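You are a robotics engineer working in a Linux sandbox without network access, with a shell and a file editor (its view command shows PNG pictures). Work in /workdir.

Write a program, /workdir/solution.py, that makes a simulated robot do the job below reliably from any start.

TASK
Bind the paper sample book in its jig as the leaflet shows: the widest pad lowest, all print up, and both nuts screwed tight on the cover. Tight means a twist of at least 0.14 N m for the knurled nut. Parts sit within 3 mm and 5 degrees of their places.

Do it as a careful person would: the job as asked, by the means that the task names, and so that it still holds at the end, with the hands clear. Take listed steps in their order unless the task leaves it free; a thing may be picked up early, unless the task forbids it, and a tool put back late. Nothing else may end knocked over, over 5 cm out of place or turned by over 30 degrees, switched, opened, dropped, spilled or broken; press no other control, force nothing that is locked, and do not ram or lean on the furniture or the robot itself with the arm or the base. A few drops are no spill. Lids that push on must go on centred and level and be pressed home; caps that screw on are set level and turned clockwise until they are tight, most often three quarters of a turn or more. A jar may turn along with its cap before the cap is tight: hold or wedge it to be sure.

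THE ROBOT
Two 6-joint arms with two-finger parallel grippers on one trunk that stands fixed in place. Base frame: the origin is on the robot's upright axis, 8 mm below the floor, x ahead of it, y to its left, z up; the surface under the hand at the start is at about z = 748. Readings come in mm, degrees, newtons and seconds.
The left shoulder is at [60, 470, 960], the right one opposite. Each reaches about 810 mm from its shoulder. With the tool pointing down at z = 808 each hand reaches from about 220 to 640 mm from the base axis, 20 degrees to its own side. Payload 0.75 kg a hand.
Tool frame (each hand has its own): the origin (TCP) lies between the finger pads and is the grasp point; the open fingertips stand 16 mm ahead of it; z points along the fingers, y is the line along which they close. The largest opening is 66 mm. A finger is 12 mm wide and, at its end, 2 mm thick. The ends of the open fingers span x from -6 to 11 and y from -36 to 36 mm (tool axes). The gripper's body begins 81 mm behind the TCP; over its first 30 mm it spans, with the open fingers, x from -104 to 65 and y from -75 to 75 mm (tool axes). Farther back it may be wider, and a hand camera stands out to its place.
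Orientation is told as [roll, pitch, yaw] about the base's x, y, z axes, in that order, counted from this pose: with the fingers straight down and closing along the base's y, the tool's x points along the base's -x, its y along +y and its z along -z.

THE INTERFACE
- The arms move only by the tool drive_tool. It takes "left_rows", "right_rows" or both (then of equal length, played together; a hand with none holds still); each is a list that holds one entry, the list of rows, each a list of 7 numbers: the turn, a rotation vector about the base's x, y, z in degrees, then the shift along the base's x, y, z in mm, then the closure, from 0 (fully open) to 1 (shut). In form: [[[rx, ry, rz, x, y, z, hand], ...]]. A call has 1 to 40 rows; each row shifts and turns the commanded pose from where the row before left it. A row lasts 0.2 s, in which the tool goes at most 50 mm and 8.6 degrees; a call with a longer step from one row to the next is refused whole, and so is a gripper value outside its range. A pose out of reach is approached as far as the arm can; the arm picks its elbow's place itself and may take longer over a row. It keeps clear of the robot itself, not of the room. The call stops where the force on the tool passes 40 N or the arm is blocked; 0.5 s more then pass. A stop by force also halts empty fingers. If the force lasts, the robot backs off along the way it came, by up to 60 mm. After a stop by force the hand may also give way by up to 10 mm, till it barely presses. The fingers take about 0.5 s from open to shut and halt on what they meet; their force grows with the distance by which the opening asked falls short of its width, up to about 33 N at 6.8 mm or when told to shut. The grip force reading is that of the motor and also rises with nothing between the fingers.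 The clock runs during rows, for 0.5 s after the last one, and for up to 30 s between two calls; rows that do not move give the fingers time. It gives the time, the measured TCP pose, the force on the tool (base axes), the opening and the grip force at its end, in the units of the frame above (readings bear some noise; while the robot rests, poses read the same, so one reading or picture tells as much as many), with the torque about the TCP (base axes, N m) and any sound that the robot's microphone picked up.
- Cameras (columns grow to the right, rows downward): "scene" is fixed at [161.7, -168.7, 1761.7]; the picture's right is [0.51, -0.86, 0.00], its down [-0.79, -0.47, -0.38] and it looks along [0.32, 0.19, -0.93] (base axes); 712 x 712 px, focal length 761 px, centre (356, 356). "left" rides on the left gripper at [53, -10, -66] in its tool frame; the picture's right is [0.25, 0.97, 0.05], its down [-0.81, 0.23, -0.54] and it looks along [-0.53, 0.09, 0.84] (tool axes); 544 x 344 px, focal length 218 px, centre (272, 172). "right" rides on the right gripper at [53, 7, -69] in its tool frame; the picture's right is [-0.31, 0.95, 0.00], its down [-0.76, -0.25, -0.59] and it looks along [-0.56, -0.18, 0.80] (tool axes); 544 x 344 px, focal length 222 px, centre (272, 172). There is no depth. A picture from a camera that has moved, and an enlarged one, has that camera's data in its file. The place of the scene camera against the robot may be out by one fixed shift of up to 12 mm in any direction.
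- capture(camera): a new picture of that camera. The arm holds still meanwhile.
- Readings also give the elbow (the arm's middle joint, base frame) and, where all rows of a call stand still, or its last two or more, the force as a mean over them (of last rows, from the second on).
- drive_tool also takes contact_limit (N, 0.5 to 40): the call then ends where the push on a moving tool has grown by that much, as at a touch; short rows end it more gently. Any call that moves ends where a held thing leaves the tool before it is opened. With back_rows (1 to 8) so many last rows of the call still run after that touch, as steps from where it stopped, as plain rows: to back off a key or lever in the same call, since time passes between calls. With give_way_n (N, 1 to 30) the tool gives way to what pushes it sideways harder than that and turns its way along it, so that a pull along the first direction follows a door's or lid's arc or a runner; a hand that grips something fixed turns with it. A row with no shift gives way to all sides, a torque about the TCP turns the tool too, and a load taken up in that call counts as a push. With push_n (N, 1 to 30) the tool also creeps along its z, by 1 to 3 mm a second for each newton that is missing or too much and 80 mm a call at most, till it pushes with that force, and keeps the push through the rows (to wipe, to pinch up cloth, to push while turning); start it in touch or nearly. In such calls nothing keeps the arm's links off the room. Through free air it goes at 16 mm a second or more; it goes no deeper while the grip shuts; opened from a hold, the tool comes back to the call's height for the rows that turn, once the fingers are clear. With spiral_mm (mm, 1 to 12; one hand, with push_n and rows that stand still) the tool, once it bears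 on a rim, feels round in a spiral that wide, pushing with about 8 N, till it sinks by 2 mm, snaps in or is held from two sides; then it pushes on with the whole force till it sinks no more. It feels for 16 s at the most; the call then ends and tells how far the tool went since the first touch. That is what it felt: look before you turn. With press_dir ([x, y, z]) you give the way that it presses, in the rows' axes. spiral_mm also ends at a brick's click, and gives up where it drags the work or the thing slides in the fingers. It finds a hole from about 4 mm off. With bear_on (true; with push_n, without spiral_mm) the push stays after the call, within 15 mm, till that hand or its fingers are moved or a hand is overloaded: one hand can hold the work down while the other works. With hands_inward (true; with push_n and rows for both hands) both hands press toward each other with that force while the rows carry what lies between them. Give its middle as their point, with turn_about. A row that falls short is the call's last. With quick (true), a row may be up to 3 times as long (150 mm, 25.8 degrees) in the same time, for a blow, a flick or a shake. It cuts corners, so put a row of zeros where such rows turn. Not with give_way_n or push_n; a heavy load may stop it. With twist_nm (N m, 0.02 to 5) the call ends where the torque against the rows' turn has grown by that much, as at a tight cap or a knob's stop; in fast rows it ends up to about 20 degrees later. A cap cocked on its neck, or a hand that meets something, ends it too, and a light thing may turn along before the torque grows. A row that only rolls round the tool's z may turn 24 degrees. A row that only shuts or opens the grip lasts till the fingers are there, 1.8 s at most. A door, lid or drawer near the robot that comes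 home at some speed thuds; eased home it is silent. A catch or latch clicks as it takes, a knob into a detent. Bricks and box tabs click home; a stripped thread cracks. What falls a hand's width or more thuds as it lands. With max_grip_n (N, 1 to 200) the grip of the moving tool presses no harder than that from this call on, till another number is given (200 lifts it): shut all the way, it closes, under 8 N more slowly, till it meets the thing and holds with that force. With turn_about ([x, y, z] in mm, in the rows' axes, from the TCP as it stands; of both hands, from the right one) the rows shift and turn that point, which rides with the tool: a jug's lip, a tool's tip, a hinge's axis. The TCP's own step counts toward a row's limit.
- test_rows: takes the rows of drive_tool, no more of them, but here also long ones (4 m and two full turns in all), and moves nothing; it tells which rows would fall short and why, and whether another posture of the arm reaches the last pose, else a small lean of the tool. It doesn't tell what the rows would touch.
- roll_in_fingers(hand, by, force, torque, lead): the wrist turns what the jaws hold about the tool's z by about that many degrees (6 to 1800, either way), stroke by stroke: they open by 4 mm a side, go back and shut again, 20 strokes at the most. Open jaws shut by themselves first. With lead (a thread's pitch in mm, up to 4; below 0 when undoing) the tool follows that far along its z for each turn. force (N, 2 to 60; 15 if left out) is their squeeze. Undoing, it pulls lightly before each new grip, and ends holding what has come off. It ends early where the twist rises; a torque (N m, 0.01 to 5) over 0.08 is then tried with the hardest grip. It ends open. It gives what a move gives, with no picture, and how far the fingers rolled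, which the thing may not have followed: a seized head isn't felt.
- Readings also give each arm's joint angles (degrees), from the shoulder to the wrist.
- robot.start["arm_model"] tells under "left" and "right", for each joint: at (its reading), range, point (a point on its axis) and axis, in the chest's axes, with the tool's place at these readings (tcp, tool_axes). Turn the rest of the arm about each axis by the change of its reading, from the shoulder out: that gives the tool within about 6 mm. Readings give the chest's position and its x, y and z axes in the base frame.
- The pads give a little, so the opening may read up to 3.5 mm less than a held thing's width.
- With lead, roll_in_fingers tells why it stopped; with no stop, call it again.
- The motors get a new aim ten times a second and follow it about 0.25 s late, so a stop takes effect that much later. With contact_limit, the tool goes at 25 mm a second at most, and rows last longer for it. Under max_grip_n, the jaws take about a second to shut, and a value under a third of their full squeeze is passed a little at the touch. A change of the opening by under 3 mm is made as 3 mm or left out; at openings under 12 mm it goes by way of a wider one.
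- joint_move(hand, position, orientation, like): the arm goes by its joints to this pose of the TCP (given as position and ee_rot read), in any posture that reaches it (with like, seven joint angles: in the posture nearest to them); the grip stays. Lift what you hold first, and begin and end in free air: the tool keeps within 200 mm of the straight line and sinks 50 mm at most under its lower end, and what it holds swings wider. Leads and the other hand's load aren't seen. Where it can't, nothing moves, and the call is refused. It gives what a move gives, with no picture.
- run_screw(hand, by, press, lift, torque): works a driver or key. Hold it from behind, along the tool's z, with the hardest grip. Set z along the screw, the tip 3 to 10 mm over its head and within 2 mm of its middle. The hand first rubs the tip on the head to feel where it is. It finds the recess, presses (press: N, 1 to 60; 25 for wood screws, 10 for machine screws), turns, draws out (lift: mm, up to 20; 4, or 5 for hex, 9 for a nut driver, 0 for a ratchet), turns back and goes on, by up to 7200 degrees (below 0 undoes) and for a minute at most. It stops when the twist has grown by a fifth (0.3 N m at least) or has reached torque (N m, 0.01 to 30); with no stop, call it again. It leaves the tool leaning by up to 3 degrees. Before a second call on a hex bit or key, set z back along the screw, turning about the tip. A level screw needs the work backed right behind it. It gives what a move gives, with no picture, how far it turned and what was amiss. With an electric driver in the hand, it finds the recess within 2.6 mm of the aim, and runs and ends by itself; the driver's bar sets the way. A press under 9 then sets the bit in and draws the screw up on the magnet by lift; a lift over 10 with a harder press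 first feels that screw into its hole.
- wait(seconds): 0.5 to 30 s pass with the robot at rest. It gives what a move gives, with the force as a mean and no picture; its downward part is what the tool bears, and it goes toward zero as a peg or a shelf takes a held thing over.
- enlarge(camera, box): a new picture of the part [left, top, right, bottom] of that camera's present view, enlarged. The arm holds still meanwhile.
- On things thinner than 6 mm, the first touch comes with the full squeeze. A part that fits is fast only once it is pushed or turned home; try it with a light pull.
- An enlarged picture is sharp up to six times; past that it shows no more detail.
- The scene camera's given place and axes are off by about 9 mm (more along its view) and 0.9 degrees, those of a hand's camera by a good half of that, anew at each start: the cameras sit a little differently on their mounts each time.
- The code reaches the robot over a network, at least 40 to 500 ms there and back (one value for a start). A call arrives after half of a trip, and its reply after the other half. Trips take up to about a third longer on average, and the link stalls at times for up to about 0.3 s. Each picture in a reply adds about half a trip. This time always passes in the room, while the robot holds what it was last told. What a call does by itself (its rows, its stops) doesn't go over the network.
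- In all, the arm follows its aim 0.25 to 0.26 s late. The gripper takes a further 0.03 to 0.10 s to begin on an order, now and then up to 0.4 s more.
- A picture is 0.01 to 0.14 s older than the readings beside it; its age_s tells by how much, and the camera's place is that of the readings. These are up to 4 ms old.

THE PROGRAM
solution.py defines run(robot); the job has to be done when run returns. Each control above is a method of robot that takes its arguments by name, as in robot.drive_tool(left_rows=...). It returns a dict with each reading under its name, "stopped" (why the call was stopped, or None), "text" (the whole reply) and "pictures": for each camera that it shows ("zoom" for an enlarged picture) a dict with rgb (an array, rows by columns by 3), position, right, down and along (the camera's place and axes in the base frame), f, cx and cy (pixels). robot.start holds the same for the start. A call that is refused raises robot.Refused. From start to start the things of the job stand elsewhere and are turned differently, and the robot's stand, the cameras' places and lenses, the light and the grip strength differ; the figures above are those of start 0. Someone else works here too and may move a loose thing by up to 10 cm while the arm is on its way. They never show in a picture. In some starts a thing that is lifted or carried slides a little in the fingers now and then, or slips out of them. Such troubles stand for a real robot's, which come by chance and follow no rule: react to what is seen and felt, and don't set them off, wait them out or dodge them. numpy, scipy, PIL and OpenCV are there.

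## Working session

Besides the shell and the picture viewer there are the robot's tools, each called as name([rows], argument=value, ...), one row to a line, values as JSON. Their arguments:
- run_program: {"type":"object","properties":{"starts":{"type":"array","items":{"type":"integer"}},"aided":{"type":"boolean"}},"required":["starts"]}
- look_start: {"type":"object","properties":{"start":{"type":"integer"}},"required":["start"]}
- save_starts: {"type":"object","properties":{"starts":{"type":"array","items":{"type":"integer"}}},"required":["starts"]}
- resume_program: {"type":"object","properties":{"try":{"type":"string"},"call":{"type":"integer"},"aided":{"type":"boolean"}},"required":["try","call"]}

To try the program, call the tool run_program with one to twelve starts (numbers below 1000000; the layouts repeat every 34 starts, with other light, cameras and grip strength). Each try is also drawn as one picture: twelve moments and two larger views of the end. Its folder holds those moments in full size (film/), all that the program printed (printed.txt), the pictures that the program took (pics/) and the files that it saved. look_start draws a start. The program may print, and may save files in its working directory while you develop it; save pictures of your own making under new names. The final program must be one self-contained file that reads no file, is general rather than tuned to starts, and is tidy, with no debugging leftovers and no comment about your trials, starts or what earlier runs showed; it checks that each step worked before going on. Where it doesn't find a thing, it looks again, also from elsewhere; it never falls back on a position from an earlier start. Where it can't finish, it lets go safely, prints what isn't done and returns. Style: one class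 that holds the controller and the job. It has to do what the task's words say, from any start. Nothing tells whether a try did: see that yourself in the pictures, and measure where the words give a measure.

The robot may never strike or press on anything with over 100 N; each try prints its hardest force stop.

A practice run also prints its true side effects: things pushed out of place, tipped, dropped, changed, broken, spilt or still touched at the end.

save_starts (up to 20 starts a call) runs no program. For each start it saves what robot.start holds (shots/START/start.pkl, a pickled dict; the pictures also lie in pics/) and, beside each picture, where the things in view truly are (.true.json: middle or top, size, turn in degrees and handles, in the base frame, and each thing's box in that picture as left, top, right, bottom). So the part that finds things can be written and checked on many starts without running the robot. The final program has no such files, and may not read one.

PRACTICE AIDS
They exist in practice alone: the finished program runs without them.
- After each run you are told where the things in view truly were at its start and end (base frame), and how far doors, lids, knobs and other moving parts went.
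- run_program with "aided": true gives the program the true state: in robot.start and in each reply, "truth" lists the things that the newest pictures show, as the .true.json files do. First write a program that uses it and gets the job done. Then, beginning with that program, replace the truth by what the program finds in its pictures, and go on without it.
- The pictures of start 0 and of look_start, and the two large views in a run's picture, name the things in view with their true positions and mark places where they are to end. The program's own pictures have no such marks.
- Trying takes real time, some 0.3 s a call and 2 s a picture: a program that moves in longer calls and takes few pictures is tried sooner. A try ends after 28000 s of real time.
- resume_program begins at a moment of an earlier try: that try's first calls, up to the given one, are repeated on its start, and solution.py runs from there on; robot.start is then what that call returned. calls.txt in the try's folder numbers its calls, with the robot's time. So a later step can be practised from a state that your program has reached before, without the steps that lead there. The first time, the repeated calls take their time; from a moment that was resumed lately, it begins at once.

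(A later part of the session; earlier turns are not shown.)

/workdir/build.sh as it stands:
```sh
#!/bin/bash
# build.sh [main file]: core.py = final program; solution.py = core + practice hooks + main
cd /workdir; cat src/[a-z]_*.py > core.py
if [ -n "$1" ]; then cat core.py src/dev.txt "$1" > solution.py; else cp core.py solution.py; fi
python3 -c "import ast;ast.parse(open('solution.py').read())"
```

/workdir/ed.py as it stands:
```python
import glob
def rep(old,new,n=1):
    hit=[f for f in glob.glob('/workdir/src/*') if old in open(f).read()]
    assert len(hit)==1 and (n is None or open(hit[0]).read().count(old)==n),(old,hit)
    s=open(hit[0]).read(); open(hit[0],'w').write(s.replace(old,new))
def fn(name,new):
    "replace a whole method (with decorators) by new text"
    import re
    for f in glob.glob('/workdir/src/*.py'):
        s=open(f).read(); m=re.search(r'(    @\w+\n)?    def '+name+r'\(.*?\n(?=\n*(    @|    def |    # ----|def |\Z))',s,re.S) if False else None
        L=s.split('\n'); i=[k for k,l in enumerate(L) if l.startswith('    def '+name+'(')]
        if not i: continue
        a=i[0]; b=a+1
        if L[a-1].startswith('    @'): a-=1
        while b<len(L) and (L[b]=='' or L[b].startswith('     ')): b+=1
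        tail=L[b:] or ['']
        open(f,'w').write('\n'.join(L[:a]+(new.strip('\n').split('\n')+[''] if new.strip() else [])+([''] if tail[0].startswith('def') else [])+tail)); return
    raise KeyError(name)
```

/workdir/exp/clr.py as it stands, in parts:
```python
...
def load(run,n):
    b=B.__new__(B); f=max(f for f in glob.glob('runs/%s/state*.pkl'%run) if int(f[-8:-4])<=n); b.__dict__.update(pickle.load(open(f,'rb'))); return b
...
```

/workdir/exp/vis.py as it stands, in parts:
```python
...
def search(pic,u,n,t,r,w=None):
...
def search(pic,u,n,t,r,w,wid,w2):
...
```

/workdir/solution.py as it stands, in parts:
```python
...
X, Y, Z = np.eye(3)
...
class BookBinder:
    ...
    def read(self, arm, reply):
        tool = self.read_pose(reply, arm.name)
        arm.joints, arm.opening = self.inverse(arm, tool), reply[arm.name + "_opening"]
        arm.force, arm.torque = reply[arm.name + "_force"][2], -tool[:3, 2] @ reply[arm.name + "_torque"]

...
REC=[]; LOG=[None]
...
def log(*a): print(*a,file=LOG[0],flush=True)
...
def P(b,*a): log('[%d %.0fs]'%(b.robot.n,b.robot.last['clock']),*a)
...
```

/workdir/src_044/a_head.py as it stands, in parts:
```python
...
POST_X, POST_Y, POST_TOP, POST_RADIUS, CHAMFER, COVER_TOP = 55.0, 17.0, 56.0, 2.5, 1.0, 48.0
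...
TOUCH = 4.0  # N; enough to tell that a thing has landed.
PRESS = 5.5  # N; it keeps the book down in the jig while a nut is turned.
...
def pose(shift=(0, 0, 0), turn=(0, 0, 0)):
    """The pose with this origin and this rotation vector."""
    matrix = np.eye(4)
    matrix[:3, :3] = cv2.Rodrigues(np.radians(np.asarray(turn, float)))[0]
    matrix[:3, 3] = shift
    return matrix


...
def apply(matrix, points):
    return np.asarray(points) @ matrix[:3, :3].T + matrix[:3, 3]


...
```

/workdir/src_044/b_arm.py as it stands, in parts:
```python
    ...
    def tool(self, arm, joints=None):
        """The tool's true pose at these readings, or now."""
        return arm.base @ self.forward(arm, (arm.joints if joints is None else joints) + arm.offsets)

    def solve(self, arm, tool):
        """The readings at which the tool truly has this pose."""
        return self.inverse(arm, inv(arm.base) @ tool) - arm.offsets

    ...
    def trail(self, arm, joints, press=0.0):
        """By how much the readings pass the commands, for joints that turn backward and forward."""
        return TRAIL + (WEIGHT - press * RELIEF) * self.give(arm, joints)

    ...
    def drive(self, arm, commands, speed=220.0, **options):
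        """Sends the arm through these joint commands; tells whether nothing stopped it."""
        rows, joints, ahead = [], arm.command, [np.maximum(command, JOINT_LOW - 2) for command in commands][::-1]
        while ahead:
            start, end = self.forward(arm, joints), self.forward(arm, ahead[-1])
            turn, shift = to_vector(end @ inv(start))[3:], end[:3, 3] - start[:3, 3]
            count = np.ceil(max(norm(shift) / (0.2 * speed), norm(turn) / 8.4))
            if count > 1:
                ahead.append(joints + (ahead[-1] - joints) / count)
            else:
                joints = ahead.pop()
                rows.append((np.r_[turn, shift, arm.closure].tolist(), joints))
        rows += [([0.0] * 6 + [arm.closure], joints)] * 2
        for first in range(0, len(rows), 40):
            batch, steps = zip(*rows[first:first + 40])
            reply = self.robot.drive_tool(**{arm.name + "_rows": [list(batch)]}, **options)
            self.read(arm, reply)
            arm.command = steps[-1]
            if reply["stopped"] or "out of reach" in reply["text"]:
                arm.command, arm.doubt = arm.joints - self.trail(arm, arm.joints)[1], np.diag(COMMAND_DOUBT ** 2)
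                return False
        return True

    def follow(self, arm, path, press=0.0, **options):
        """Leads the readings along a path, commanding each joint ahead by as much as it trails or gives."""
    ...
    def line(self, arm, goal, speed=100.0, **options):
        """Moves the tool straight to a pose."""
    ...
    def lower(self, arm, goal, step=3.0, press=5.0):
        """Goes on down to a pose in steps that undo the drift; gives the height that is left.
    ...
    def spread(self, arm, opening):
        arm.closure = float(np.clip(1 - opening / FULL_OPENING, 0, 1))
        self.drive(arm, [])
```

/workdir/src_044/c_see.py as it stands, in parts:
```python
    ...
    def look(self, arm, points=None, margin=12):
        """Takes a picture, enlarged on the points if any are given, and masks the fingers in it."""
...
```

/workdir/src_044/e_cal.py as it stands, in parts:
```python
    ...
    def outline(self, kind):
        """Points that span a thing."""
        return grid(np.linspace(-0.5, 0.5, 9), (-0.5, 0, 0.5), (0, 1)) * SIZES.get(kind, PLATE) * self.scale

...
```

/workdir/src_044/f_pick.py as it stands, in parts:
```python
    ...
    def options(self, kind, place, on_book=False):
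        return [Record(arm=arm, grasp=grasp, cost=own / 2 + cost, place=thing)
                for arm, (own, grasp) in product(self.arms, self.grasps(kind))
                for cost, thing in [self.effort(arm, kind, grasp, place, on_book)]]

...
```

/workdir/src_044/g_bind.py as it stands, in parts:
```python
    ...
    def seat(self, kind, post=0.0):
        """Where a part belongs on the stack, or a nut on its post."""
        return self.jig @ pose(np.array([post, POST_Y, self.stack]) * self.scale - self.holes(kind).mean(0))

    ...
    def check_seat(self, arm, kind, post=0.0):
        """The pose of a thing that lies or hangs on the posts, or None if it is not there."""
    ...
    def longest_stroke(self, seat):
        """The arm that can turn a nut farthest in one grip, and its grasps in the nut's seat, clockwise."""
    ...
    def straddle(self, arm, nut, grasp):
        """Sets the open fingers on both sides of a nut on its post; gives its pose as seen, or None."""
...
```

View /workdir/runs/044_start22/film.png

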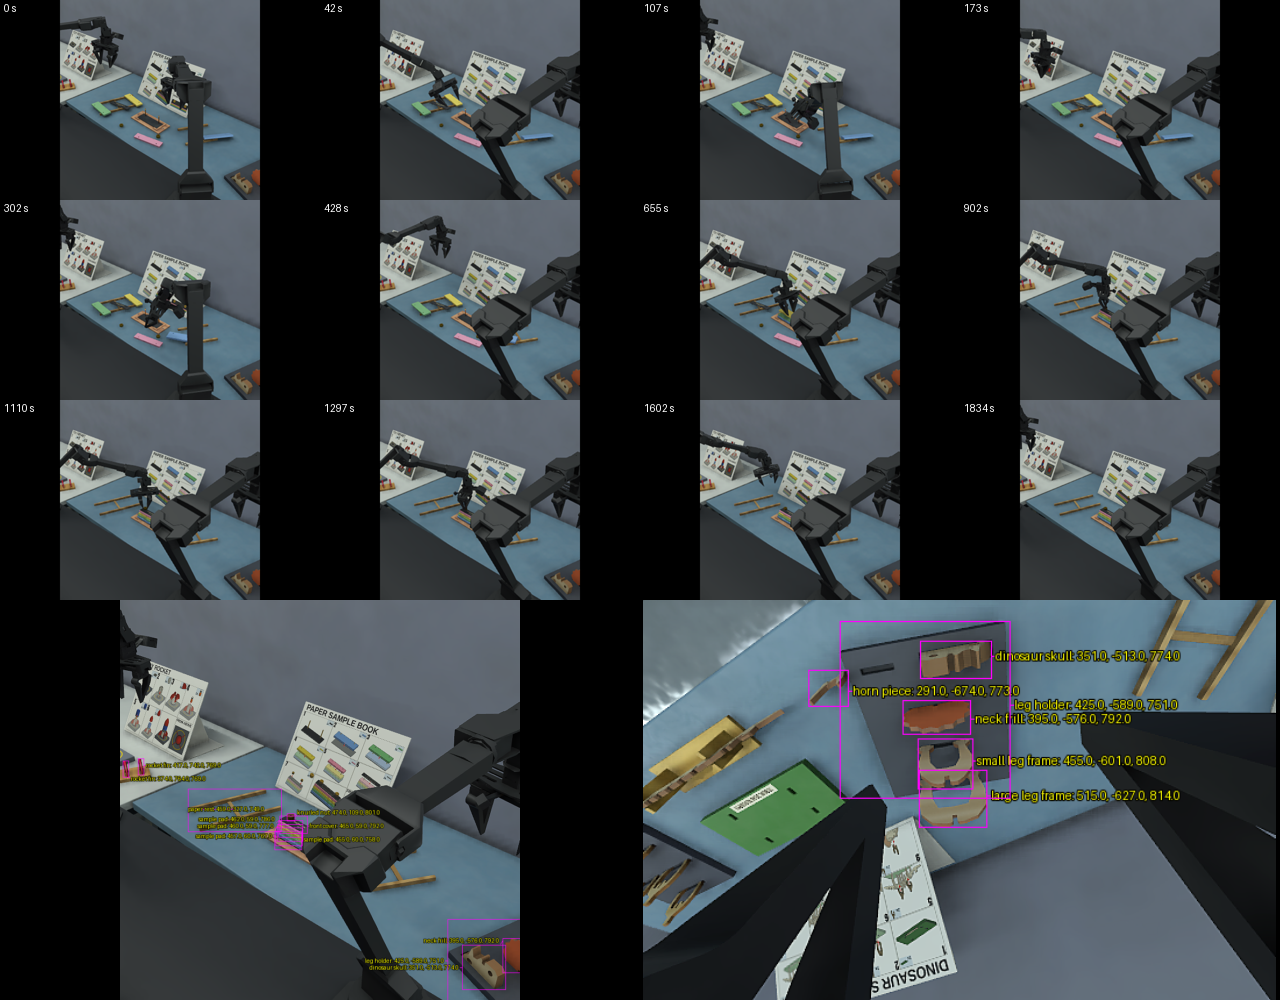

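```bash
cd /workdir && for s in 20 42 23; do echo == $s; grep -E "TURN|SEAT brass|FASTENED" runs/044_start$s/log.txt | sed 's/|.*//' | cut -c1-120 | awk '{ $2=""; print}' | head -75; done
```

```text
== 20
[596  SEAT brass [-0.34 0.7 3.6 -0.15 -0.7 0.01]
[611  TURN l lean 20 n 22 step 5 T -4 -0 4 3 1
[626  TURN l lean 20 n 22 step 5 T -6 -3 2 1 2
[641  TURN l lean 20 n 22 step 5 T -2 1 6 -3 0
[655  TURN l lean 20 n 22 step 5 T 6 -5 -4 3 3
[669  TURN l lean 20 n 22 step 5 T -1 -1 2 1 2
[676  SEAT brass [-1.21 -0.53 3.3 -1.64 0.25 -0.01]
[696  TURN l lean 20 n 22 step 5 T -5 -3 2 -1 5
[710  TURN l lean 20 n 22 step 5 T -1 -2 -0 2 -2
[724  TURN l lean 20 n 22 step 5 T -0 -7 0 -2 4
[739  TURN l lean 20 n 22 step 5 T -0 2 -1 -1 8
[761  TURN l lean 20 n 22 step 5 T -3 -3 -1 -1 4
[768  SEAT brass [-0.1 -0.01 1.91 -1.7 0.03 0.01]
[783  TURN l lean 20 n 22 step 5 T 0 -2 1 -0 4
[798  TURN l lean 20 n 22 step 5 T -2 -6 0 1 4
[813  TURN l lean 20 n 22 step 5 T 3 -0 -1 3 4
[829  TURN l lean 20 n 22 step 3 T -3 -5 -2 0 -0 2 4
[844  TURN l lean 20 n 22 step 3 T -1 0 0 3 -1 2 4
[851  SEAT brass [-0.59 -0.13 1.32 -2.01 -0.03 0. ]
[865  TURN l lean 20 n 22 step 5 T -4 -3 2 2 1
[881  TURN l lean 20 n 22 step 3 T -5 2 4 -5 2 2 3
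[893  TURN l lean 20 n 22 step 3 T -1 4 11 14
[911  TURN l lean 20 n 10 step 1 T 2 9 13 12 9 6 4 6 15
[927  TURN l lean 20 n 10 step 1 T -2 -1 12 17 10 8 2 8
[934  SEAT brass [ 0.16 0.01 0.35 -1.71 0.33 0. ]
[951  TURN l lean 20 n 10 step 1 T -2 1 11 13 10 10 3 4
[967  TURN l lean 20 n 10 step 1 T -2 -1 9 16 12 9 4 7
[983  TURN l lean 20 n 10 step 1 T -3 -5 7 15 15 5 -3 3
[999  TURN l lean 20 n 10 step 1 T -7 -0 7 13 11 9 6
[1015  TURN l lean 20 n 10 step 1 T -1 -1 7 13 9 10 2
[1022  SEAT brass [ 0.04 0.11 -0.39 -0.81 -0.16 -0.01]
[1039  TURN l lean 20 n 10 step 1 T -0 -6 9 10 15 8 7 1 11
[1058  TURN l lean 20 n 10 step 1 T 1 -5 11 16 15 11 10 9 8
[1076  TURN l lean 20 n 10 step 1 T 5 1 1 11 12 13 5 7 3
[1093  TURN l lean 20 n 10 step 1 T 9 -1 -1 9 20 15 16 9 3
[1111  TURN l lean 20 n 10 step 1 T 9 0 2 6 13 17 13 7 4
[1118  SEAT brass [ 0.31 -0.62 0.42 -1.32 0.05 -0. ]
[1136  TURN l lean 20 n 10 step 1 T 7 4 4 7 12 8 10 1 2
[1161  TURN l lean 20 n 10 step 1 T 8 2 3 0 13 16 11 10
[1179  TURN l lean 20 n 10 step 1 T 10 7 -0 2 5 11 8 7 1
[1191  TURN l lean 20 n 22 step 3 T 5 3 7 6
[1202  TURN l lean 20 n 22 step 3 T 5 4 12
[1209  SEAT brass [ 0.01 0.98 -0.77 0.21 0.94 0.01]
[1225  TURN l lean 20 n 10 step 1 T 8 3 -1 -1 10 15 14 7
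[1242  TURN l lean 20 n 10 step 1 T 7 3 2 1 7 21 16 13
[1260  TURN l lean 20 n 10 step 1 T 4 5 3 1 5 16 13 8 5
[1278  TURN l lean 20 n 10 step 1 T 10 8 5 -2 10 13 21 4 9
[1296  TURN l lean 20 n 10 step 1 T 5 18 15 10 4 1 15 17 13
[1303  SEAT brass [-0.06 -0.72 0.61 -1.47 0.22 -0. ]
[1321  TURN l lean 20 n 10 step 1 T 6 9 10 9 1 2 3 19 18
[1339  TURN l lean 20 n 10 step 1 T 4 11 11 9 3 4 4 10 17
[1357  TURN l lean 20 n 10 step 1 T 2 12 15 5 -1 3 5 17
[1380  TURN l lean 20 n 10 step 1 T 2 12 15 10 2 0 8 16 13
[1399  TURN l lean 20 n 10 step 1 T 1 12 11 13 4 1 2 15 15
[1406  SEAT brass [ 0. 0.45 -0.03 -1. 0.08 -0.01]
[1425  TURN l lean 20 n 10 step 1 T -4 7 14 14 9 1 3 11 14
[1450  TURN l lean 20 n 10 step 1 T -0 9 11 8 8 2 2 12 17
[1467  TURN l lean 20 n 10 step 1 T -2 4 16 12 8 5 6 17
[1483  TURN l lean 20 n 10 step 1 T 1 3 12 7 5 -0 8 18
[1502  TURN l lean 20 n 10 step 1 T -3 12 17 9 8 3 3 17 19
[1509  SEAT brass [ 0.03 -0.65 0.04 -1.19 -0.05 -0. ]
[1527  TURN l lean 20 n 10 step 1 T -3 4 9 11 6 5 1 12 16
[1546  TURN l lean 20 n 10 step 1 T 1 8 17 12 7 5 4 10 17
[1563  TURN l lean 20 n 10 step 1 T -4 6 16 9 8 1 1 9 19
[1570  SEAT brass [-0.54 -0.59 0.04 -1.18 0.1 -0. ]
[1570  FASTENED -55.0
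[1644  SEAT brass [-0.11 -0.37 4.08 -2.33 1. -0.02]
[1667  TURN r lean 0 n 68 step 5 T 3 2 0 1 6 3 4 7 1 2 4 7 1 2
[1691  TURN r lean 0 n 68 step 5 T 4 4 5 4 4 3 2 2 3 4 1 5 2 3
[1715  TURN r lean 0 n 68 step 5 T 1 3 6 1 4 6 4 4 3 3 -2 3 4 -1
[1740  TURN r lean 0 n 68 step 5 T 4 6 1 7 2 3 -3 4 -4 0 1 3 5 -2
[1773  TURN r lean 0 n 68 step 3 T 5 1 1 4 1 4 4 1 3 5 3 3 6 -1 1 2 -1 -1 1 2 7 1 -0
[1780  SEAT brass [ 0.7 -0.44 0.14 0.5 0.35 0.01]
[1803  TURN r lean 0 n 68 step 3 T 3 0 1 4 6 0 4 4 8 4 1 11 16
[1821  TURN r lean 0 n 10 step 1 T 7 13 9 6 7 13 18 17 14
== 42
[525  SEAT brass [ 0.64 -0.61 5.66 -2.22 -0.84 -0. ]
[548  TURN l lean 0 n 68 step 5 T 2 5 6 2 6 2 5 4 2 5 2 7 4 -5
[572  TURN l lean 0 n 68 step 5 T 1 7 6 7 4 5 1 4 0 2 2 3 2 3
[597  TURN l lean 0 n 68 step 5 T 2 6 1 5 2 3 6 2 -2 5 3 4 5 5
[621  TURN l lean 0 n 68 step 5 T 1 4 2 1 2 3 1 -2 0 -1 1 1 2 3
[651  TURN l lean 0 n 68 step 5 T 3 -1 5 3 4 4 3 4 3 1 4 4 2 -3
[658  SEAT brass [-0.85 -0.65 2.1 -1.79 -0.83 -0.01]
[687  TURN l lean 0 n 68 step 5 T 3 5 5 4 8 3 2 2 1 3 2 3 4 -2
[698  TURN l lean 0 n 68 step 5 T -1 11
[716  TURN l lean 0 n 10 step 1 T 2 5 -1 -0 -1 3 6 7 3
[748  TURN l lean 0 n 68 step 3 T 4 5 2 4 5 4 7 7 4 2 0 6 1 4 -1 3 2 2 1 1 -1 2 1
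[774  TURN l lean 0 n 68 step 3 T 2 -2 1 11 7 3 3 7 3 5 8 5 1 2 5 7 18
[782  SEAT brass [-0.88 -0.4 0.05 -1.01 -0.33 -0.01]
[801  TURN l lean 0 n 10 step 1 T 17 18 10 5 10 19 15 16 9
[819  TURN l lean 0 n 10 step 1 T 17 12 13 8 5 14 18 13 13
[839  TURN l lean 0 n 10 step 1 T 18 14 10 6 6 17 21 14 17
[857  TURN l lean 0 n 10 step 1 T 18 20 13 12 7 12 21 19 16
[875  TURN l lean 0 n 10 step 1 T 20 17 17 9 11 10 16 23 13
[883  SEAT brass [-0.81 -0.35 0.05 -0.82 -0.32 -0. ]
[883  FASTENED -55.0
[956  SEAT brass [-1.22 0.53 5.44 -0.21 0.97 -0.02]
[970  TURN r lean 25 n 23 step 5 T -2 2 3 3 5
[985  TURN r lean 25 n 23 step 5 T 2 8 1 4 5
[999  TURN r lean 25 n 23 step 5 T -1 1 -4 4 9
[1012  TURN r lean 25 n 23 step 5 T 8 5 -1 8 3
[1024  TURN r lean 25 n 23 step 5 T -1 4 -0 -1 -2
[1031  SEAT brass [ 0.26 -0.4 4.44 0.65 0.77 -0. ]
[1046  TURN r lean 25 n 23 step 5 T 2 -6 2 -4 6
[1059  TURN r lean 25 n 23 step 5 T -1 6 -1 -2 4
[1073  TURN r lean 25 n 23 step 5 T -1 3 -3 2 -2
[1087  TURN r lean 25 n 23 step 5 T -1 -3 4 3 1
[1101  TURN r lean 25 n 23 step 5 T 3 8 -2 2 2
[1108  SEAT brass [ 0.52 -0.04 3.12 0.66 0.01 -0.01]
[1123  TURN r lean 25 n 23 step 5 T 0 7 -7 -2 -4
[1138  TURN r lean 25 n 23 step 5 T 4 10 -0 -2 -1
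[1151  TURN r lean 25 n 23 step 5 T 1 -1 -3 9 3
[1165  TURN r lean 25 n 23 step 5 T -3 -4 -6 2 4
[1178  TURN r lean 25 n 23 step 5 T 2 -3 0 1 4
[1185  SEAT brass [ 0.32 -0.26 1.61 0.08 -0.48 -0.01]
[1199  TURN r lean 25 n 23 step 5 T -2 -4 -3 -2 2
[1213  TURN r lean 25 n 23 step 5 T -1 4 -8 -6 -1
[1231  TURN r lean 25 n 23 step 3 T 5 -6 -2 6 2 -0 3 1
[1248  TURN r lean 25 n 23 step 3 T -8 0 -2 1 -1 8 4 3
[1265  TURN r lean 25 n 23 step 3 T 3 -8 -1 2 0 4 -1 -2
[1272  SEAT brass [ 0.32 -0.52 0.89 -0.49 -0.77 -0.01]
[1290  TURN r lean 25 n 23 step 3 T 1 -2 6 -4 0 3 2 -3
[1307  TURN r lean 25 n 23 step 3 T 3 1 -9 5 -3 -2 4 6
[1323  TURN r lean 25 n 23 step 3 T 2 -2 -7 -1 1 3 0 2
[1340  TURN r lean 25 n 23 step 3 T -7 -1 2 3 -3 3 5 8
[1352  TURN r lean 25 n 23 step 3 T 5 10 13
[1359  SEAT brass [ 0.41 -0.49 0.09 -2.12 -1.62 0. ]
[1376  TURN r lean 25 n 10 step 1 T 3 -2 2 7 20 15 12 10
[1394  TURN r lean 25 n 10 step 1 T 5 -2 -4 9 20 15 12 2 4
[1411  TURN r lean 25 n 10 step 1 T 1 -3 1 10 13 14 7 2
[1430  TURN r lean 25 n 10 step 1 T 4 5 -0 10 20 13 5 4 10
[1448  TURN r lean 25 n 10 step 1 T 4 12 10 13 11 9 6 6 5
[1455  SEAT brass [ 0.53 -0.53 0.19 -0.22 0.12 -0. ]
[1472  TURN r lean 25 n 10 step 1 T 8 1 7 9 14 11 13 13
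[1490  TURN r lean 25 n 10 step 1 T 5 0 6 18 17 11 7 1
[1507  TURN r lean 25 n 10 step 1 T 4 1 3 12 15 10 10 8
[1523  TURN r lean 25 n 10 step 1 T 7 5 -2 19 15 12 10 5
[1546  TURN r lean 25 n 10 step 1 T 0 -4 4 10 13 14 -2 3 8
[1553  SEAT brass [ 0.31 0.29 -0.21 -0.8 -0.47 0. ]
[1570  TURN r lean 25 n 10 step 1 T -2 -4 -2 10 14 9 13 -4
[1588  TURN r lean 25 n 10 step 1 T 5 -1 1 14 18 7 14 6 1
[1606  TURN r lean 25 n 10 step 1 T 10 5 -0 15 18 14 16 5
[1629  TURN r lean 25 n 10 step 1 T 9 3 -1 15 23 12 6 5 11
[1647  TURN r lean 25 n 10 step 1 T 2 1 -2 13 21 10 16 13 2
[1654  SEAT brass [ 0.14 -0.58 0.36 -0.98 -0.42 -0.01]
[1654  FASTENED 55.0
== 23
[489  SEAT brass [ 0.74 1.15 4.25 -0.14 -0.69 -0.03]
[511  TURN l lean 0 n 68 step 5 T 7 4 6 5 2 2 8 7 9 9 3 8 3 5
[534  TURN l lean 0 n 68 step 5 T 4 7 2 1 3 4 1 5 5 5 4 7 8
[559  TURN l lean 0 n 68 step 5 T 3 5 5 2 3 3 6 6 7 3 10 7 6 7
[584  TURN l lean 0 n 68 step 5 T 2 2 6 1 6 3 3 7 4 3 8 9 7 6
[616  TURN l lean 0 n 68 step 3 T 7 6 2 6 3 5 3 4 2 5 8 5 5 9 8 7 7 9 8 2 2 9
[623  SEAT brass [ 0.09 1.4 -0.73 -0.46 0.84 0.01]
[652  TURN l lean 0 n 68 step 3 T 5 4 3 5 4 6 3 -0 4 4 6 4 1 5 1 7 9 10 14
[670  TURN l lean 0 n 10 step 1 T 14 16 12 9 7 8 14 20 16
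[688  TURN l lean 0 n 10 step 1 T 18 20 12 10 6 10 15 20 15
[706  TURN l lean 0 n 10 step 1 T 16 14 17 12 10 6 10 19 20
[724  TURN l lean 0 n 10 step 1 T 14 22 14 16 10 6 7 16 17
[731  SEAT brass [-0.13 1.21 -0.5 -0.74 -0.07 0.01]
[731  FASTENED -55.0
[790  SEAT brass [-0.72 0.73 4.17 -0.84 1.3 0.01]
[803  TURN r lean 25 n 25 step 5 T 0 -6 -2 2 5
[816  TURN r lean 25 n 25 step 5 T 0 -5 -0 6 6
[829  TURN r lean 25 n 25 step 5 T -2 -2 3 2 1
[842  TURN r lean 25 n 25 step 5 T -6 6 -2 0 -0
[857  TURN r lean 25 n 25 step 5 T -10 1 4 -1 2
[864  SEAT brass [ 0.51 -0.02 2.73 -1. 0.31 0. ]
[877  TURN r lean 25 n 25 step 5 T -0 -2 -0 -1 2
[890  TURN r lean 25 n 25 step 5 T -1 -2 -4 0 -4
[903  TURN r lean 25 n 25 step 5 T -4 -2 -5 -2 -2
[916  TURN r lean 25 n 25 step 5 T 4 1 0 -1 1
[929  TURN r lean 25 n 25 step 5 T -3 -7 -4 -0 1
[936  SEAT brass [ 0.62 -0.05 1.68 -1.05 -0.19 0.01]
[948  TURN r lean 25 n 25 step 5 T -1 0 0 -3 -0
[961  TURN r lean 25 n 25 step 5 T -6 3 2 -3 1
[977  TURN r lean 25 n 25 step 3 T -3 -3 -1 -2 2 1 -2 -4
[993  TURN r lean 25 n 25 step 3 T -4 -4 -5 -3 2 -1 2 2
[1011  TURN r lean 25 n 25 step 3 T -2 -6 0 2 3 1 3 0
[1018  SEAT brass [-0.37 1.42 -0.2 -1.01 -0.22 0.01]
[1033  TURN r lean 25 n 25 step 3 T -1 3 3 -0 -3 -3 7 15
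[1051  TURN r lean 25 n 10 step 1 T 5 9 11 10 10 6 2 11 17
[1069  TURN r lean 25 n 10 step 1 T -3 -1 8 16 16 10 -3 5 10
[1086  TURN r lean 25 n 10 step 1 T 4 0 9 15 16 7 1 9
[1104  TURN r lean 25 n 10 step 1 T -0 1 7 10 12 9 4 9 16
[1111  SEAT brass [-0.59 1.09 -0.26 -1.22 -0.12 0. ]
[1129  TURN r lean 25 n 10 step 1 T -1 -3 4 9 16 13 7 6 12
[1146  TURN r lean 25 n 10 step 1 T -2 4 1 9 20 17 11 6 8
[1163  TURN r lean 25 n 10 step 1 T 4 0 1 6 19 12 8 -1 10
[1181  TURN r lean 25 n 10 step 1 T 8 2 -0 9 11 12 7 13 8
[1199  TURN r lean 25 n 10 step 1 T 7 1 2 -1 14 13 9 7 11
[1206  SEAT brass [ 0.9 0.81 -0.35 -0.89 -0.21 0.01]
[1224  TURN r lean 25 n 10 step 1 T 6 3 -1 6 13 14 10 12 4
[1243  TURN r lean 25 n 10 step 1 T 14 6 4 8 13 18 14 6 10
[1261  TURN r lean 25 n 10 step 1 T 12 7 2 -1 8 20 15 18 9
[1286  TURN r lean 25 n 10 step 1 T 16 9 8 -3 11 11 12 8 8
[1311  TURN r lean 25 n 10 step 1 T 9 5 14 2 3 16 19 5 10
[1318  SEAT brass [ 0.52 0. -0.48 -1.19 -0.38 -0. ]
[1336  TURN r lean 25 n 10 step 1 T 10 10 0 4 9 12 13 13 5
[1355  TURN r lean 25 n 10 step 1 T 12 7 11 2 6 15 15 15 7
[1373  TURN r lean 25 n 10 step 1 T 14 7 9 3 3 13 20 17 13
[1391  TURN r lean 25 n 10 step 1 T 6 13 7 4 2 9 20 15 12
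[1398  SEAT brass [ 0.69 0.43 -0.09 -1.2 -0.21 0. ]
[1398  FASTENED 55.0
```

```bash
cd /workdir; ls exp; grep -l roll_in_fingers exp/* runs/*/solution.py | head
```

```text
base.py
body.py
body2.py
brass.py
cal.py
clr.py
col.py
draw.py
fing.py
fing2.py
fric.py
full.py
geo.py
jit.py
jit2.py
jit3.py
jit4.py
lagc.py
lags.pkl
lags.py
lagz.py
lay.py
lay2.py
lay3.py
lay4.py
lay5.py
leak2.py
leak3.py
leak4.py
leak5.py
leak6.py
leak7.py
lean.py
m1.py
m2.py
m3.py
m4.py
m5.py
m6.py
m7.py
m70.py
m8.py
m80.py
nut2.py
nut3.py
nutst.py
nutst2.py
nutst3.py
plans.py
plans2.py
plans3.py
plans4.py
post2.py
post3.py
remap.py
showb.py
strk.py
tints.py
tq.py
vis.py
wall.py
```

```bash
cd /workdir && cat > exp/yaw.py <<'E'
import pickle,re,sys,glob,numpy as np
for d in sorted(glob.glob('/workdir/runs/%s*'%sys.argv[1])):
    R=pickle.load(open(d+'/rec.pkl','rb')); L=open(d+'/log.txt').read().split('\n'); S=[]; n0=0
    m=re.search(r"^RESUME=\(.*,(\d+)\)",open(d+'/solution.py').read(),re.M); o=int(m[1]) if m else 0; R=[None]*o+R
    for l in L:
        m=re.match(r'\[(\d+) (\d+)s\] +(\w+)(.*)',l)
        if not m: continue
        n=int(m[1])
        if m[3] in('TURN','FASTENED'):
            if m[3]=='TURN': S.append((n0,n,l))
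            else:
                side=-np.sign(float(m[4])); Y=[]
                for a,b_,_ in S+[(S[-1][1],n,'')]:
                    y=None
                    for i in range(a+1,b_+1):
                        T=R[i][2].get('truth') or []; C=[t for t in T if t['name']=='front cover']; N=[t for t in T if t['name']=='knurled nut' and t['centre'][2]>785]
                        if C: cy=C[0]['centre'][1]
                        N=[t for t in N if (t['centre'][1]-cy)*side>0]
                        if N: y=N[0]['yaw']
                    Y.append(y)
                Ts=[[int(x) for x in l.split(' T ')[1].split('|')[0].split()] for _,_,l in S]; st=[int(re.search(r'step (\d)',l)[1]) for _,_,l in S]
                k=max(i for i in range(len(S)) if st[i]>1 and (i==0 or st[i-1]>1 or max(Ts[i-1],default=0)<12) and (Y[i] is None or Y[i+1] is None or (Y[i]-Y[i+1]+20)%360-20>25))
                h='left' if ' l lean' in S[0][2] else 'right'
                g=np.median([R[i][2][h+'_gripper_force'] for i in range(S[-1][1]-8,S[-1][1]-1) if h+'_gripper_force' in R[i][2]])
                print(d[-7:],h[0],re.search(r'lean \d+',S[0][2])[0],'grip %.0f free %.1f'%(g,np.mean(sum(Ts[:k],[]))),'step',st[k],len(Ts[k]),Ts[k][-5:],'turn',[None if None in(a,b_) else int((a-b_+20)%360-20) for a,b_ in zip(Y[k:],Y[k+1:])][:22])
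                S=[]
            n0=n
        elif m[3]=='SEAT': n0=n if S else n
E
python3 exp/yaw.py 044
```

```text
_start1 l lean 20 grip 32 free -0.7 step 3 8 [1, 2, 3, 6, 3] turn [44, 21, 0]
_start1 r lean 0 grip 32 free 3.8 step 3 17 [0, 7, 7, 10, 14] turn [31, 6, 0]
tart103 l lean 20 grip 33 free -0.7 step 3 8 [-1, 0, 3, 3, 7] turn [45, 20, 4, 0]
tart103 r lean 0 grip 33 free 4.2 step 3 23 [7, 5, 7, 4, 5] turn [263, 19, 3, 0]
tart117 l lean 0 grip 33 free 4.6 step 3 10 [6, 4, 5, 8, 13] turn [26, 14, 0]
tart117 l lean 25 grip 33 free 0.5 step 3 7 [4, 2, 5, 2, 4] turn [51, 24, 3, 0]
tart131 l lean 20 grip 27 free 0.5 step 3 8 [-6, 5, 1, 6, 7] turn [28, 17, 3, 1, 1, 0]
tart131 r lean 15 grip 27 free 0.6 step 3 8 [-3, -2, -1, 5, 6] turn [40, 9, 1, 1, 2, 1, 0]
start20 l lean 20 grip 23 free 0.1 step 3 7 [4, -5, 2, 2, 3] turn [44, 5, 1, 0, 1, 1, 0, 1, 0, 3, 1, 0, 1, 0, 1, 1, 1, 0, 1, 0, 1, 9]
start20 r lean 0 grip 23 free 2.8 step 3 23 [1, 2, 7, 1, 0] turn [185, 9, 2, 1, 1, 1, 1, 0]
start22 l lean 0 grip 24 free 2.9 step 3 23 [1, 5, 9, 2, 2] turn [321, 13, 2, 2, 1, 0]
start23 l lean 0 grip 21 free 5.0 step 3 22 [9, 8, 2, 2, 9] turn [282, 4, 5, 1, 2, 0]
start23 r lean 25 grip 21 free -0.8 step 3 8 [2, 3, 1, 3, 0] turn [120, 10, 2, 1, 0, 1, 1, 1, 1, 1, 1, 1, 1, 1, 1, 1, 1, 1, 1, 0]
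start25 l lean 20 grip 31 free -0.1 step 3 9 [1, 2, 9, 8, 14] turn [None, None, None]
start25 r lean 0 grip 31 free 3.2 step 3 16 [0, 8, 4, 6, 13] turn [None, None, None]
start30 l lean 35 grip 30 free -2.6 step 3 6 [-7, -9, 4, 8, 17] turn [30, 9, 1, 0]
start30 r lean 25 grip 30 free -0.3 step 3 8 [2, 0, -3, 0, 6] turn [35, 16, 4, 0]
start33 l lean 20 grip 33 free 1.0 step 3 6 [-1, 3, 6, 6, 14] turn [None, None, None]
start33 r lean 25 grip 33 free 0.6 step 3 4 [-5, 4, 3, 16] turn [None, None, None, None]
start42 l lean 0 grip 22 free 2.9 step 3 17 [1, 2, 5, 7, 18] turn [None, None, None, None, None, None]
start42 r lean 25 grip 22 free 0.7 step 3 3 [5, 10, 13] turn [None, None, None, None, None, None, None, None, None, None, None, None, None, None, None, None]
_start9 l lean 0 grip 33 free 4.5 step 3 1 [11] turn [36, 10, 0]
_start9 r lean 15 grip 33 free 1.7 step 3 8 [-1, 0, 5, 1, 2] turn [89, 22, 3, 0]
```

```bash
cd /workdir && python3 - <<'E'
from ed import *
rep('''norm(turn) / 8.4))''','''norm(turn) / (25 if options.get("quick") else 8.4)))''')
E
ls runs/044_start23/state*; cat > exp/m90.py <<'E'
RESUME=('044_start23',731)
def yawof(b,arm,nut):
    b.look(arm,apply(nut,b.outline('brass')),24)
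    return [t['yaw'] for t in REC[-1][2]['truth'] if t['name']=='knurled nut' and norm(t['centre']-nut[:3,3])<40],[t['yaw'] for t in REC[-1][2]['truth'] if t['name']=='front cover']
def stroke(b,arm,nut,hold,per,press=PRESS,**opt):
    nut=b.straddle(arm,nut,hold[0]); closure=arm.closure; y0=yawof(b,arm,nut)
    b.spread(arm,0); held=inv(b.tool(arm))@nut; held[1,3]=0
    tools=nut@hold[per::per]@inv(held@hold[0])
    b.follow(arm,[b.solve(arm,t) for t in tools],press,**opt)
    drift=(b.tool(arm)-tools[-1])@held[:,3]; T=-arm.torque/tools[-1][2,2]
    arm.closure=closure; b.follow(arm,[arm.joints],PRESS/4)
    P(b,'STROKE per',per,'n',len(hold),opt,'T %.2f'%T,'drift',drift[:3],y0,'->',yawof(b,arm,nut))
def main(b):
    post=-POST_X; arm,hold=b.longest_stroke(b.seat('brass',post)); nut=b.check_seat(arm,'brass',post)
    place=b.seat('brass',post); place[:3,3]=nut[:3,3]
    for per,n in ((1,13),(1,13),(3,13),(3,13),(4,13),(4,13),(4,25),(4,25)):
        stroke(b,arm,place,hold[20:20+n],per,**({'quick':True} if per>1 else {}))
    for _ in range(2):
        g=hold[30]@pose(X*3.4); seen=b.straddle(arm,place,g); y0=yawof(b,arm,seen)
        r=b.robot.roll_in_fingers(hand=arm.name,by=90,force=60,torque=0.3); b.read(arm,r); arm.command=arm.joints-b.trail(arm,arm.joints)[1]
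        P(b,'STROKE roll',y0,'->',yawof(b,arm,seen))
    b.line(arm,pose(40*Z)@b.tool(arm))
E
./build.sh exp/m90.py
```

```text
runs/044_start23/state0082.pkl
runs/044_start23/state0145.pkl
runs/044_start23/state0226.pkl
runs/044_start23/state0310.pkl
runs/044_start23/state0372.pkl
runs/044_start23/state0432.pkl
runs/044_start23/state0731.pkl
runs/044_start23/state1398.pkl
```

resume_program(try="044_start23", call=731, aided=true)

```text
start 23: the program ran to its end; ended at 1499 s after 141 calls; force stops 0; side effects: none; picture: runs/045_start23/film.png
truly, at the start (base frame, mm): sample pad middle [371.0, -169.0, 752.0], turned 3.0 degrees; sample pad middle [332.0, 324.0, 760.0], turned 126.0 degrees; sample pad middle [353.0, 51.0, 749.0], turned -51.0 degrees; sample pad middle [556.0, -152.0, 749.0], turned -109.0 degrees; front cover middle [412.0, 392.0, 757.0], turned 129.0 degrees; knurled nut middle [319.0, -18.0, 751.0], turned -114.0 degrees; knurled nut middle [585.0, 135.0, 751.0], turned -121.0 degrees; paper rest middle [422.0, 334.0, 750.0], turned -71.0 degrees; back board middle [468.0, 37.0, 778.0], turned -87.0 degrees; paper rest middle [412.0, -195.0, 750.0], turned -91.0 degrees
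truly, at the end (base frame, mm): sample pad middle [467.0, 37.0, 760.0], turned -87.0 degrees; sample pad middle [470.0, 37.0, 770.0], turned -87.0 degrees; sample pad middle [473.0, 37.0, 779.0], turned -87.0 degrees; sample pad middle [476.0, 37.0, 788.0], turned -87.0 degrees; front cover middle [478.0, 38.0, 795.0], turned -87.0 degrees; knurled nut middle [319.0, -18.0, 751.0], turned -114.0 degrees; knurled nut middle [480.0, 89.0, 803.0], turned 6.0 degrees; back board middle [467.0, 37.0, 778.0], turned -87.0 degrees; leaflet middle [721.0, 51.0, 887.0], turned -87.0 degrees; paper rest middle [422.0, 334.0, 750.0], turned -71.0 degrees; paper rest middle [413.0, -195.0, 750.0], turned -91.0 degrees; dinosaur skull middle [426.0, -658.0, 776.0], turned -47.0 degrees; small leg frame middle [548.0, -599.0, 809.0], turned -47.0 degrees; neck frill middle [501.0, -643.0, 794.0], turned -47.0 degrees; large leg frame middle [595.0, -554.0, 815.0], turned -47.0 degrees; leg holder middle [525.0, -621.0, 753.0], turned -47.0 degrees
```

```bash
cd /workdir; ls runs | tail -1; grep -E "STROKE|!!|Error" runs/045*/log.txt | cut -c1-400
```

```text
045_start23
[748 1294s] STROKE per 1 n 13 {} T 0.10 drift [-1.28  0.63 -3.21] ([30.0], [-87.0]) -> ([30.0], [-87.0])
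[760 1313s] STROKE per 1 n 13 {} T 0.14 drift [-1.62  0.95 -2.82] ([30.0], [-87.0]) -> ([30.0], [-87.0])
[772 1330s] STROKE per 3 n 13 {'quick': True} T 0.13 drift [-1.42  1.07 -3.41] ([30.0], [-87.0]) -> ([30.0], [-87.0])
[791 1357s] STROKE per 3 n 13 {'quick': True} T 0.07 drift [-0.93  1.45 -3.5 ] ([30.0], [-87.0]) -> ([29.0], [-87.0])
[805 1377s] STROKE per 4 n 13 {'quick': True} T 0.15 drift [-0.69  1.55 -2.3 ] ([30.0], [-87.0]) -> ([29.0], [-87.0])
[817 1394s] STROKE per 4 n 13 {'quick': True} T 0.11 drift [-2.05  0.96 -3.4 ] ([29.0], [-87.0]) -> ([29.0], [-87.0])
[829 1412s] STROKE per 4 n 25 {'quick': True} T 0.08 drift [ 0.23  2.17 -4.42] ([29.0], [-87.0]) -> ([12.0], [-87.0])
[841 1431s] STROKE per 4 n 25 {'quick': True} T 0.12 drift [ 1.12  4.21 -4.81] ([12.0], [-87.0]) -> ([11.0], [-87.0])
   !! 856 roll_in_fingers it turns too hard, or the strokes slip, at about 0.16 N m ['fingers rolled: 71.0', 'strokes: 3', 'stopped: it turns too hard, or the strokes slip, at about 0.16 N m']
[857 1468s] STROKE roll ([11.0], [-87.0]) -> ([12.0], [-86.0])
   !! 870 roll_in_fingers None ['fingers rolled: 90.0', 'strokes: 2']
[871 1496s] STROKE roll ([12.0], [-86.0]) -> ([6.0], [-87.0])
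```

```bash
cd /workdir && cat > exp/m91.py <<'E'
RESUME=('044_start23',731)
def yawof(b,arm,nut):
    b.look(arm,apply(nut,b.outline('brass')),24)
    return [t['yaw'] for t in REC[-1][2]['truth'] if t['name']=='knurled nut' and norm(t['centre']-nut[:3,3])<40]
def stroke(b,arm,nut,hold,press,deep):
    nut=b.straddle(arm,nut,hold[0]); closure=arm.closure
    if deep:
        left=b.lower(arm,pose(-12*Z)@nut@hold[0],3.,TOUCH); nut=pose(Z*(left-12))@nut
    y0=yawof(b,arm,nut)
    b.spread(arm,0); held=inv(b.tool(arm))@nut; held[1,3]=0
    tools=nut@hold[1:]@inv(held@hold[0]); T=[];F=[]
    for t in tools:
        b.follow(arm,[b.solve(arm,t)],press); T.append('%.0f'%(-100*arm.torque/t[2,2])); F.append('%.0f'%arm.force)
    drift=(b.tool(arm)-tools[-1])@held[:,3]
    arm.closure=closure; b.follow(arm,[arm.joints],PRESS/4)
    P(b,'STROKE press',press,'deep',deep and round(left-12,1),'T',*T,'F',*F,'drift',drift[:3],y0,'->',yawof(b,arm,nut))
def main(b):
    post=-POST_X; arm,hold=b.longest_stroke(b.seat('brass',post)); nut=b.check_seat(arm,'brass',post)
    place=b.seat('brass',post); place[:3,3]=nut[:3,3]; h=hold[30:40]
    for press,deep,back in ((5.5,0,0),(3,1,0),(3,1,0),(5.5,0,0),(5.5,0,1),(5.5,0,1),(5.5,0,0),(5.5,0,0),(5.5,0,0),(6,1,0),(6,1,0),(5.5,0,0),(10,1,0),(10,1,0),(10,1,0),(5.5,0,0),(5.5,0,1),(5.5,0,1)):
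        stroke(b,arm,place,h[::-1] if back else h,press,deep)
    b.line(arm,pose(40*Z)@b.tool(arm))
E
./build.sh exp/m91.py
```

```text
(no output)
```

resume_program(try="044_start23", call=731, aided=true)

```text
start 23: the program ran to its end; ended at 1841 s after 420 calls; force stops 0; side effects: none; picture: runs/046_start23/film.png
truly, at the start (base frame, mm): sample pad middle [371.0, -169.0, 752.0], turned 3.0 degrees; sample pad middle [332.0, 324.0, 760.0], turned 126.0 degrees; sample pad middle [353.0, 51.0, 749.0], turned -51.0 degrees; sample pad middle [556.0, -152.0, 749.0], turned -109.0 degrees; front cover middle [412.0, 392.0, 757.0], turned 129.0 degrees; knurled nut middle [319.0, -18.0, 751.0], turned -114.0 degrees; knurled nut middle [585.0, 135.0, 751.0], turned -121.0 degrees; paper rest middle [422.0, 334.0, 750.0], turned -71.0 degrees; back board middle [468.0, 37.0, 778.0], turned -87.0 degrees; paper rest middle [412.0, -195.0, 750.0], turned -91.0 degrees
truly, at the end (base frame, mm): sample pad middle [467.0, 38.0, 760.0], turned -86.0 degrees; sample pad middle [470.0, 38.0, 770.0], turned -87.0 degrees; sample pad middle [474.0, 38.0, 779.0], turned -86.0 degrees; sample pad middle [476.0, 38.0, 788.0], turned -86.0 degrees; front cover middle [478.0, 39.0, 795.0], turned -86.0 degrees; knurled nut middle [319.0, -18.0, 751.0], turned -114.0 degrees; knurled nut middle [480.0, 90.0, 803.0], turned 150.0 degrees; back board middle [468.0, 38.0, 778.0], turned -86.0 degrees; leaflet middle [721.0, 51.0, 887.0], turned -87.0 degrees; paper rest middle [422.0, 334.0, 750.0], turned -71.0 degrees; paper rest middle [413.0, -195.0, 750.0], turned -91.0 degrees; dinosaur skull middle [426.0, -658.0, 776.0],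 turned -47.0 degrees; small leg frame middle [548.0, -599.0, 809.0], turned -47.0 degrees; neck frill middle [501.0, -643.0, 794.0], turned -47.0 degrees; large leg frame middle [595.0, -554.0, 815.0], turned -47.0 degrees; leg holder middle [525.0, -621.0, 753.0], turned -47.0 degrees
```

```bash
cd /workdir; ls runs | tail -1; grep -E "STROKE|!!|Error" runs/046*/log.txt | cut -c1-400
```

```text
046_start23
[757 1302s] STROKE press 5.5 deep 0 T 13 10 14 5 16 21 20 12 10 F 9 5 5 6 5 5 0 -1 4 drift [-0.39  0.79 -2.51] [30.0] -> [29.0]
[796 1356s] STROKE press 3 deep -7.2 T 12 11 10 15 10 6 7 8 11 F 10 7 8 8 4 6 4 8 6 drift [-0.07  0.35  0.02] [29.0] -> [-15.0]
[820 1389s] STROKE press 3 deep -7.2 T 1 7 4 11 5 11 10 23 21 F 5 0 1 0 0 3 0 -1 -1 drift [0.4  1.71 0.22] [-15.0] -> [-44.0]
[839 1415s] STROKE press 5.5 deep 0 T 9 18 20 17 12 4 11 19 21 F 6 1 2 1 6 4 4 -0 0 drift [-0.44  1.82 -1.5 ] [-44.0] -> [-44.0]
[859 1441s] STROKE press 5.5 deep 0 T -4 -15 -17 -17 -10 -9 -3 -13 -18 F 10 7 6 2 4 5 5 1 0 drift [-1.45  0.57 -1.99] [-43.0] -> [-41.0]
[879 1468s] STROKE press 5.5 deep 0 T -3 -10 -14 -19 -12 -7 -3 -7 -18 F 5 5 8 4 4 -1 4 -2 -2 drift [-1.05  1.04 -1.49] [-41.0] -> [-40.0]
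[900 1496s] STROKE press 5.5 deep 0 T 14 18 17 11 5 8 17 18 13 F 7 4 4 3 5 6 2 -1 0 drift [ 0.32  1.66 -1.21] [-40.0] -> [-41.0]
[920 1523s] STROKE press 5.5 deep 0 T 12 19 21 17 7 4 17 25 17 F 6 7 0 5 2 2 -0 2 1 drift [-0.42  1.7  -2.4 ] [-41.0] -> [-41.0]
[947 1561s] STROKE press 5.5 deep 0 T 14 20 13 12 1 -1 13 19 15 F 5 1 5 6 11 2 1 3 2 drift [-0.42  1.5  -1.99] [-41.0] -> [-41.0]
[972 1595s] STROKE press 6 deep -7.2 T 8 10 6 8 6 11 6 5 4 F 6 10 8 6 8 7 8 5 5 drift [-0.11  0.15 -0.01] [-41.0] -> [-82.0]
[996 1628s] STROKE press 6 deep -6.9 T 5 10 5 4 7 6 9 10 5 F 7 4 4 2 7 4 6 5 6 drift [ 0.03  0.09 -0.32] [-80.0] -> [-124.0]
[1018 1658s] STROKE press 5.5 deep 0 T 8 12 9 10 17 21 18 14 13 F 12 5 -0 0 2 0 -0 0 0 drift [-0.07  0.83 -1.79] [-121.0] -> [-122.0]
[1041 1690s] STROKE press 10 deep -7.1 T 9 7 7 8 6 13 12 15 11 F 13 13 12 10 11 10 11 11 12 drift [-0.66 -0.47 -0.1 ] [-121.0] -> [-163.0]
[1066 1724s] STROKE press 10 deep -7.4 T 11 12 11 8 9 12 11 10 11 F 11 11 11 11 10 12 12 11 13 drift [0.34 0.37 0.11] [-162.0] -> [161.0]
[1091 1759s] STROKE press 10 deep -7.0 T 7 9 15 13 13 27 28 21 10 F 9 10 11 9 15 10 11 12 11 drift [ 0.56 -0.26 -0.18] [162.0] -> [147.0]
[1111 1786s] STROKE press 5.5 deep 0 T 13 11 5 -0 13 20 17 12 12 F 10 6 6 9 8 8 4 1 2 drift [ 0.02  1.5  -2.7 ] [149.0] -> [149.0]
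[1130 1811s] STROKE press 5.5 deep 0 T -14 -8 -8 -8 -19 -19 -17 -9 -4 F 6 6 3 5 4 1 -0 4 -0 drift [-0.68  0.34 -2.16] [149.0] -> [150.0]
[1150 1838s] STROKE press 5.5 deep 0 T -14 -15 -10 -7 -18 -11 -14 -11 -9 F 5 5 3 2 -0 3 6 5 1 drift [-0.97  0.83 -1.39] [150.0] -> [150.0]
```

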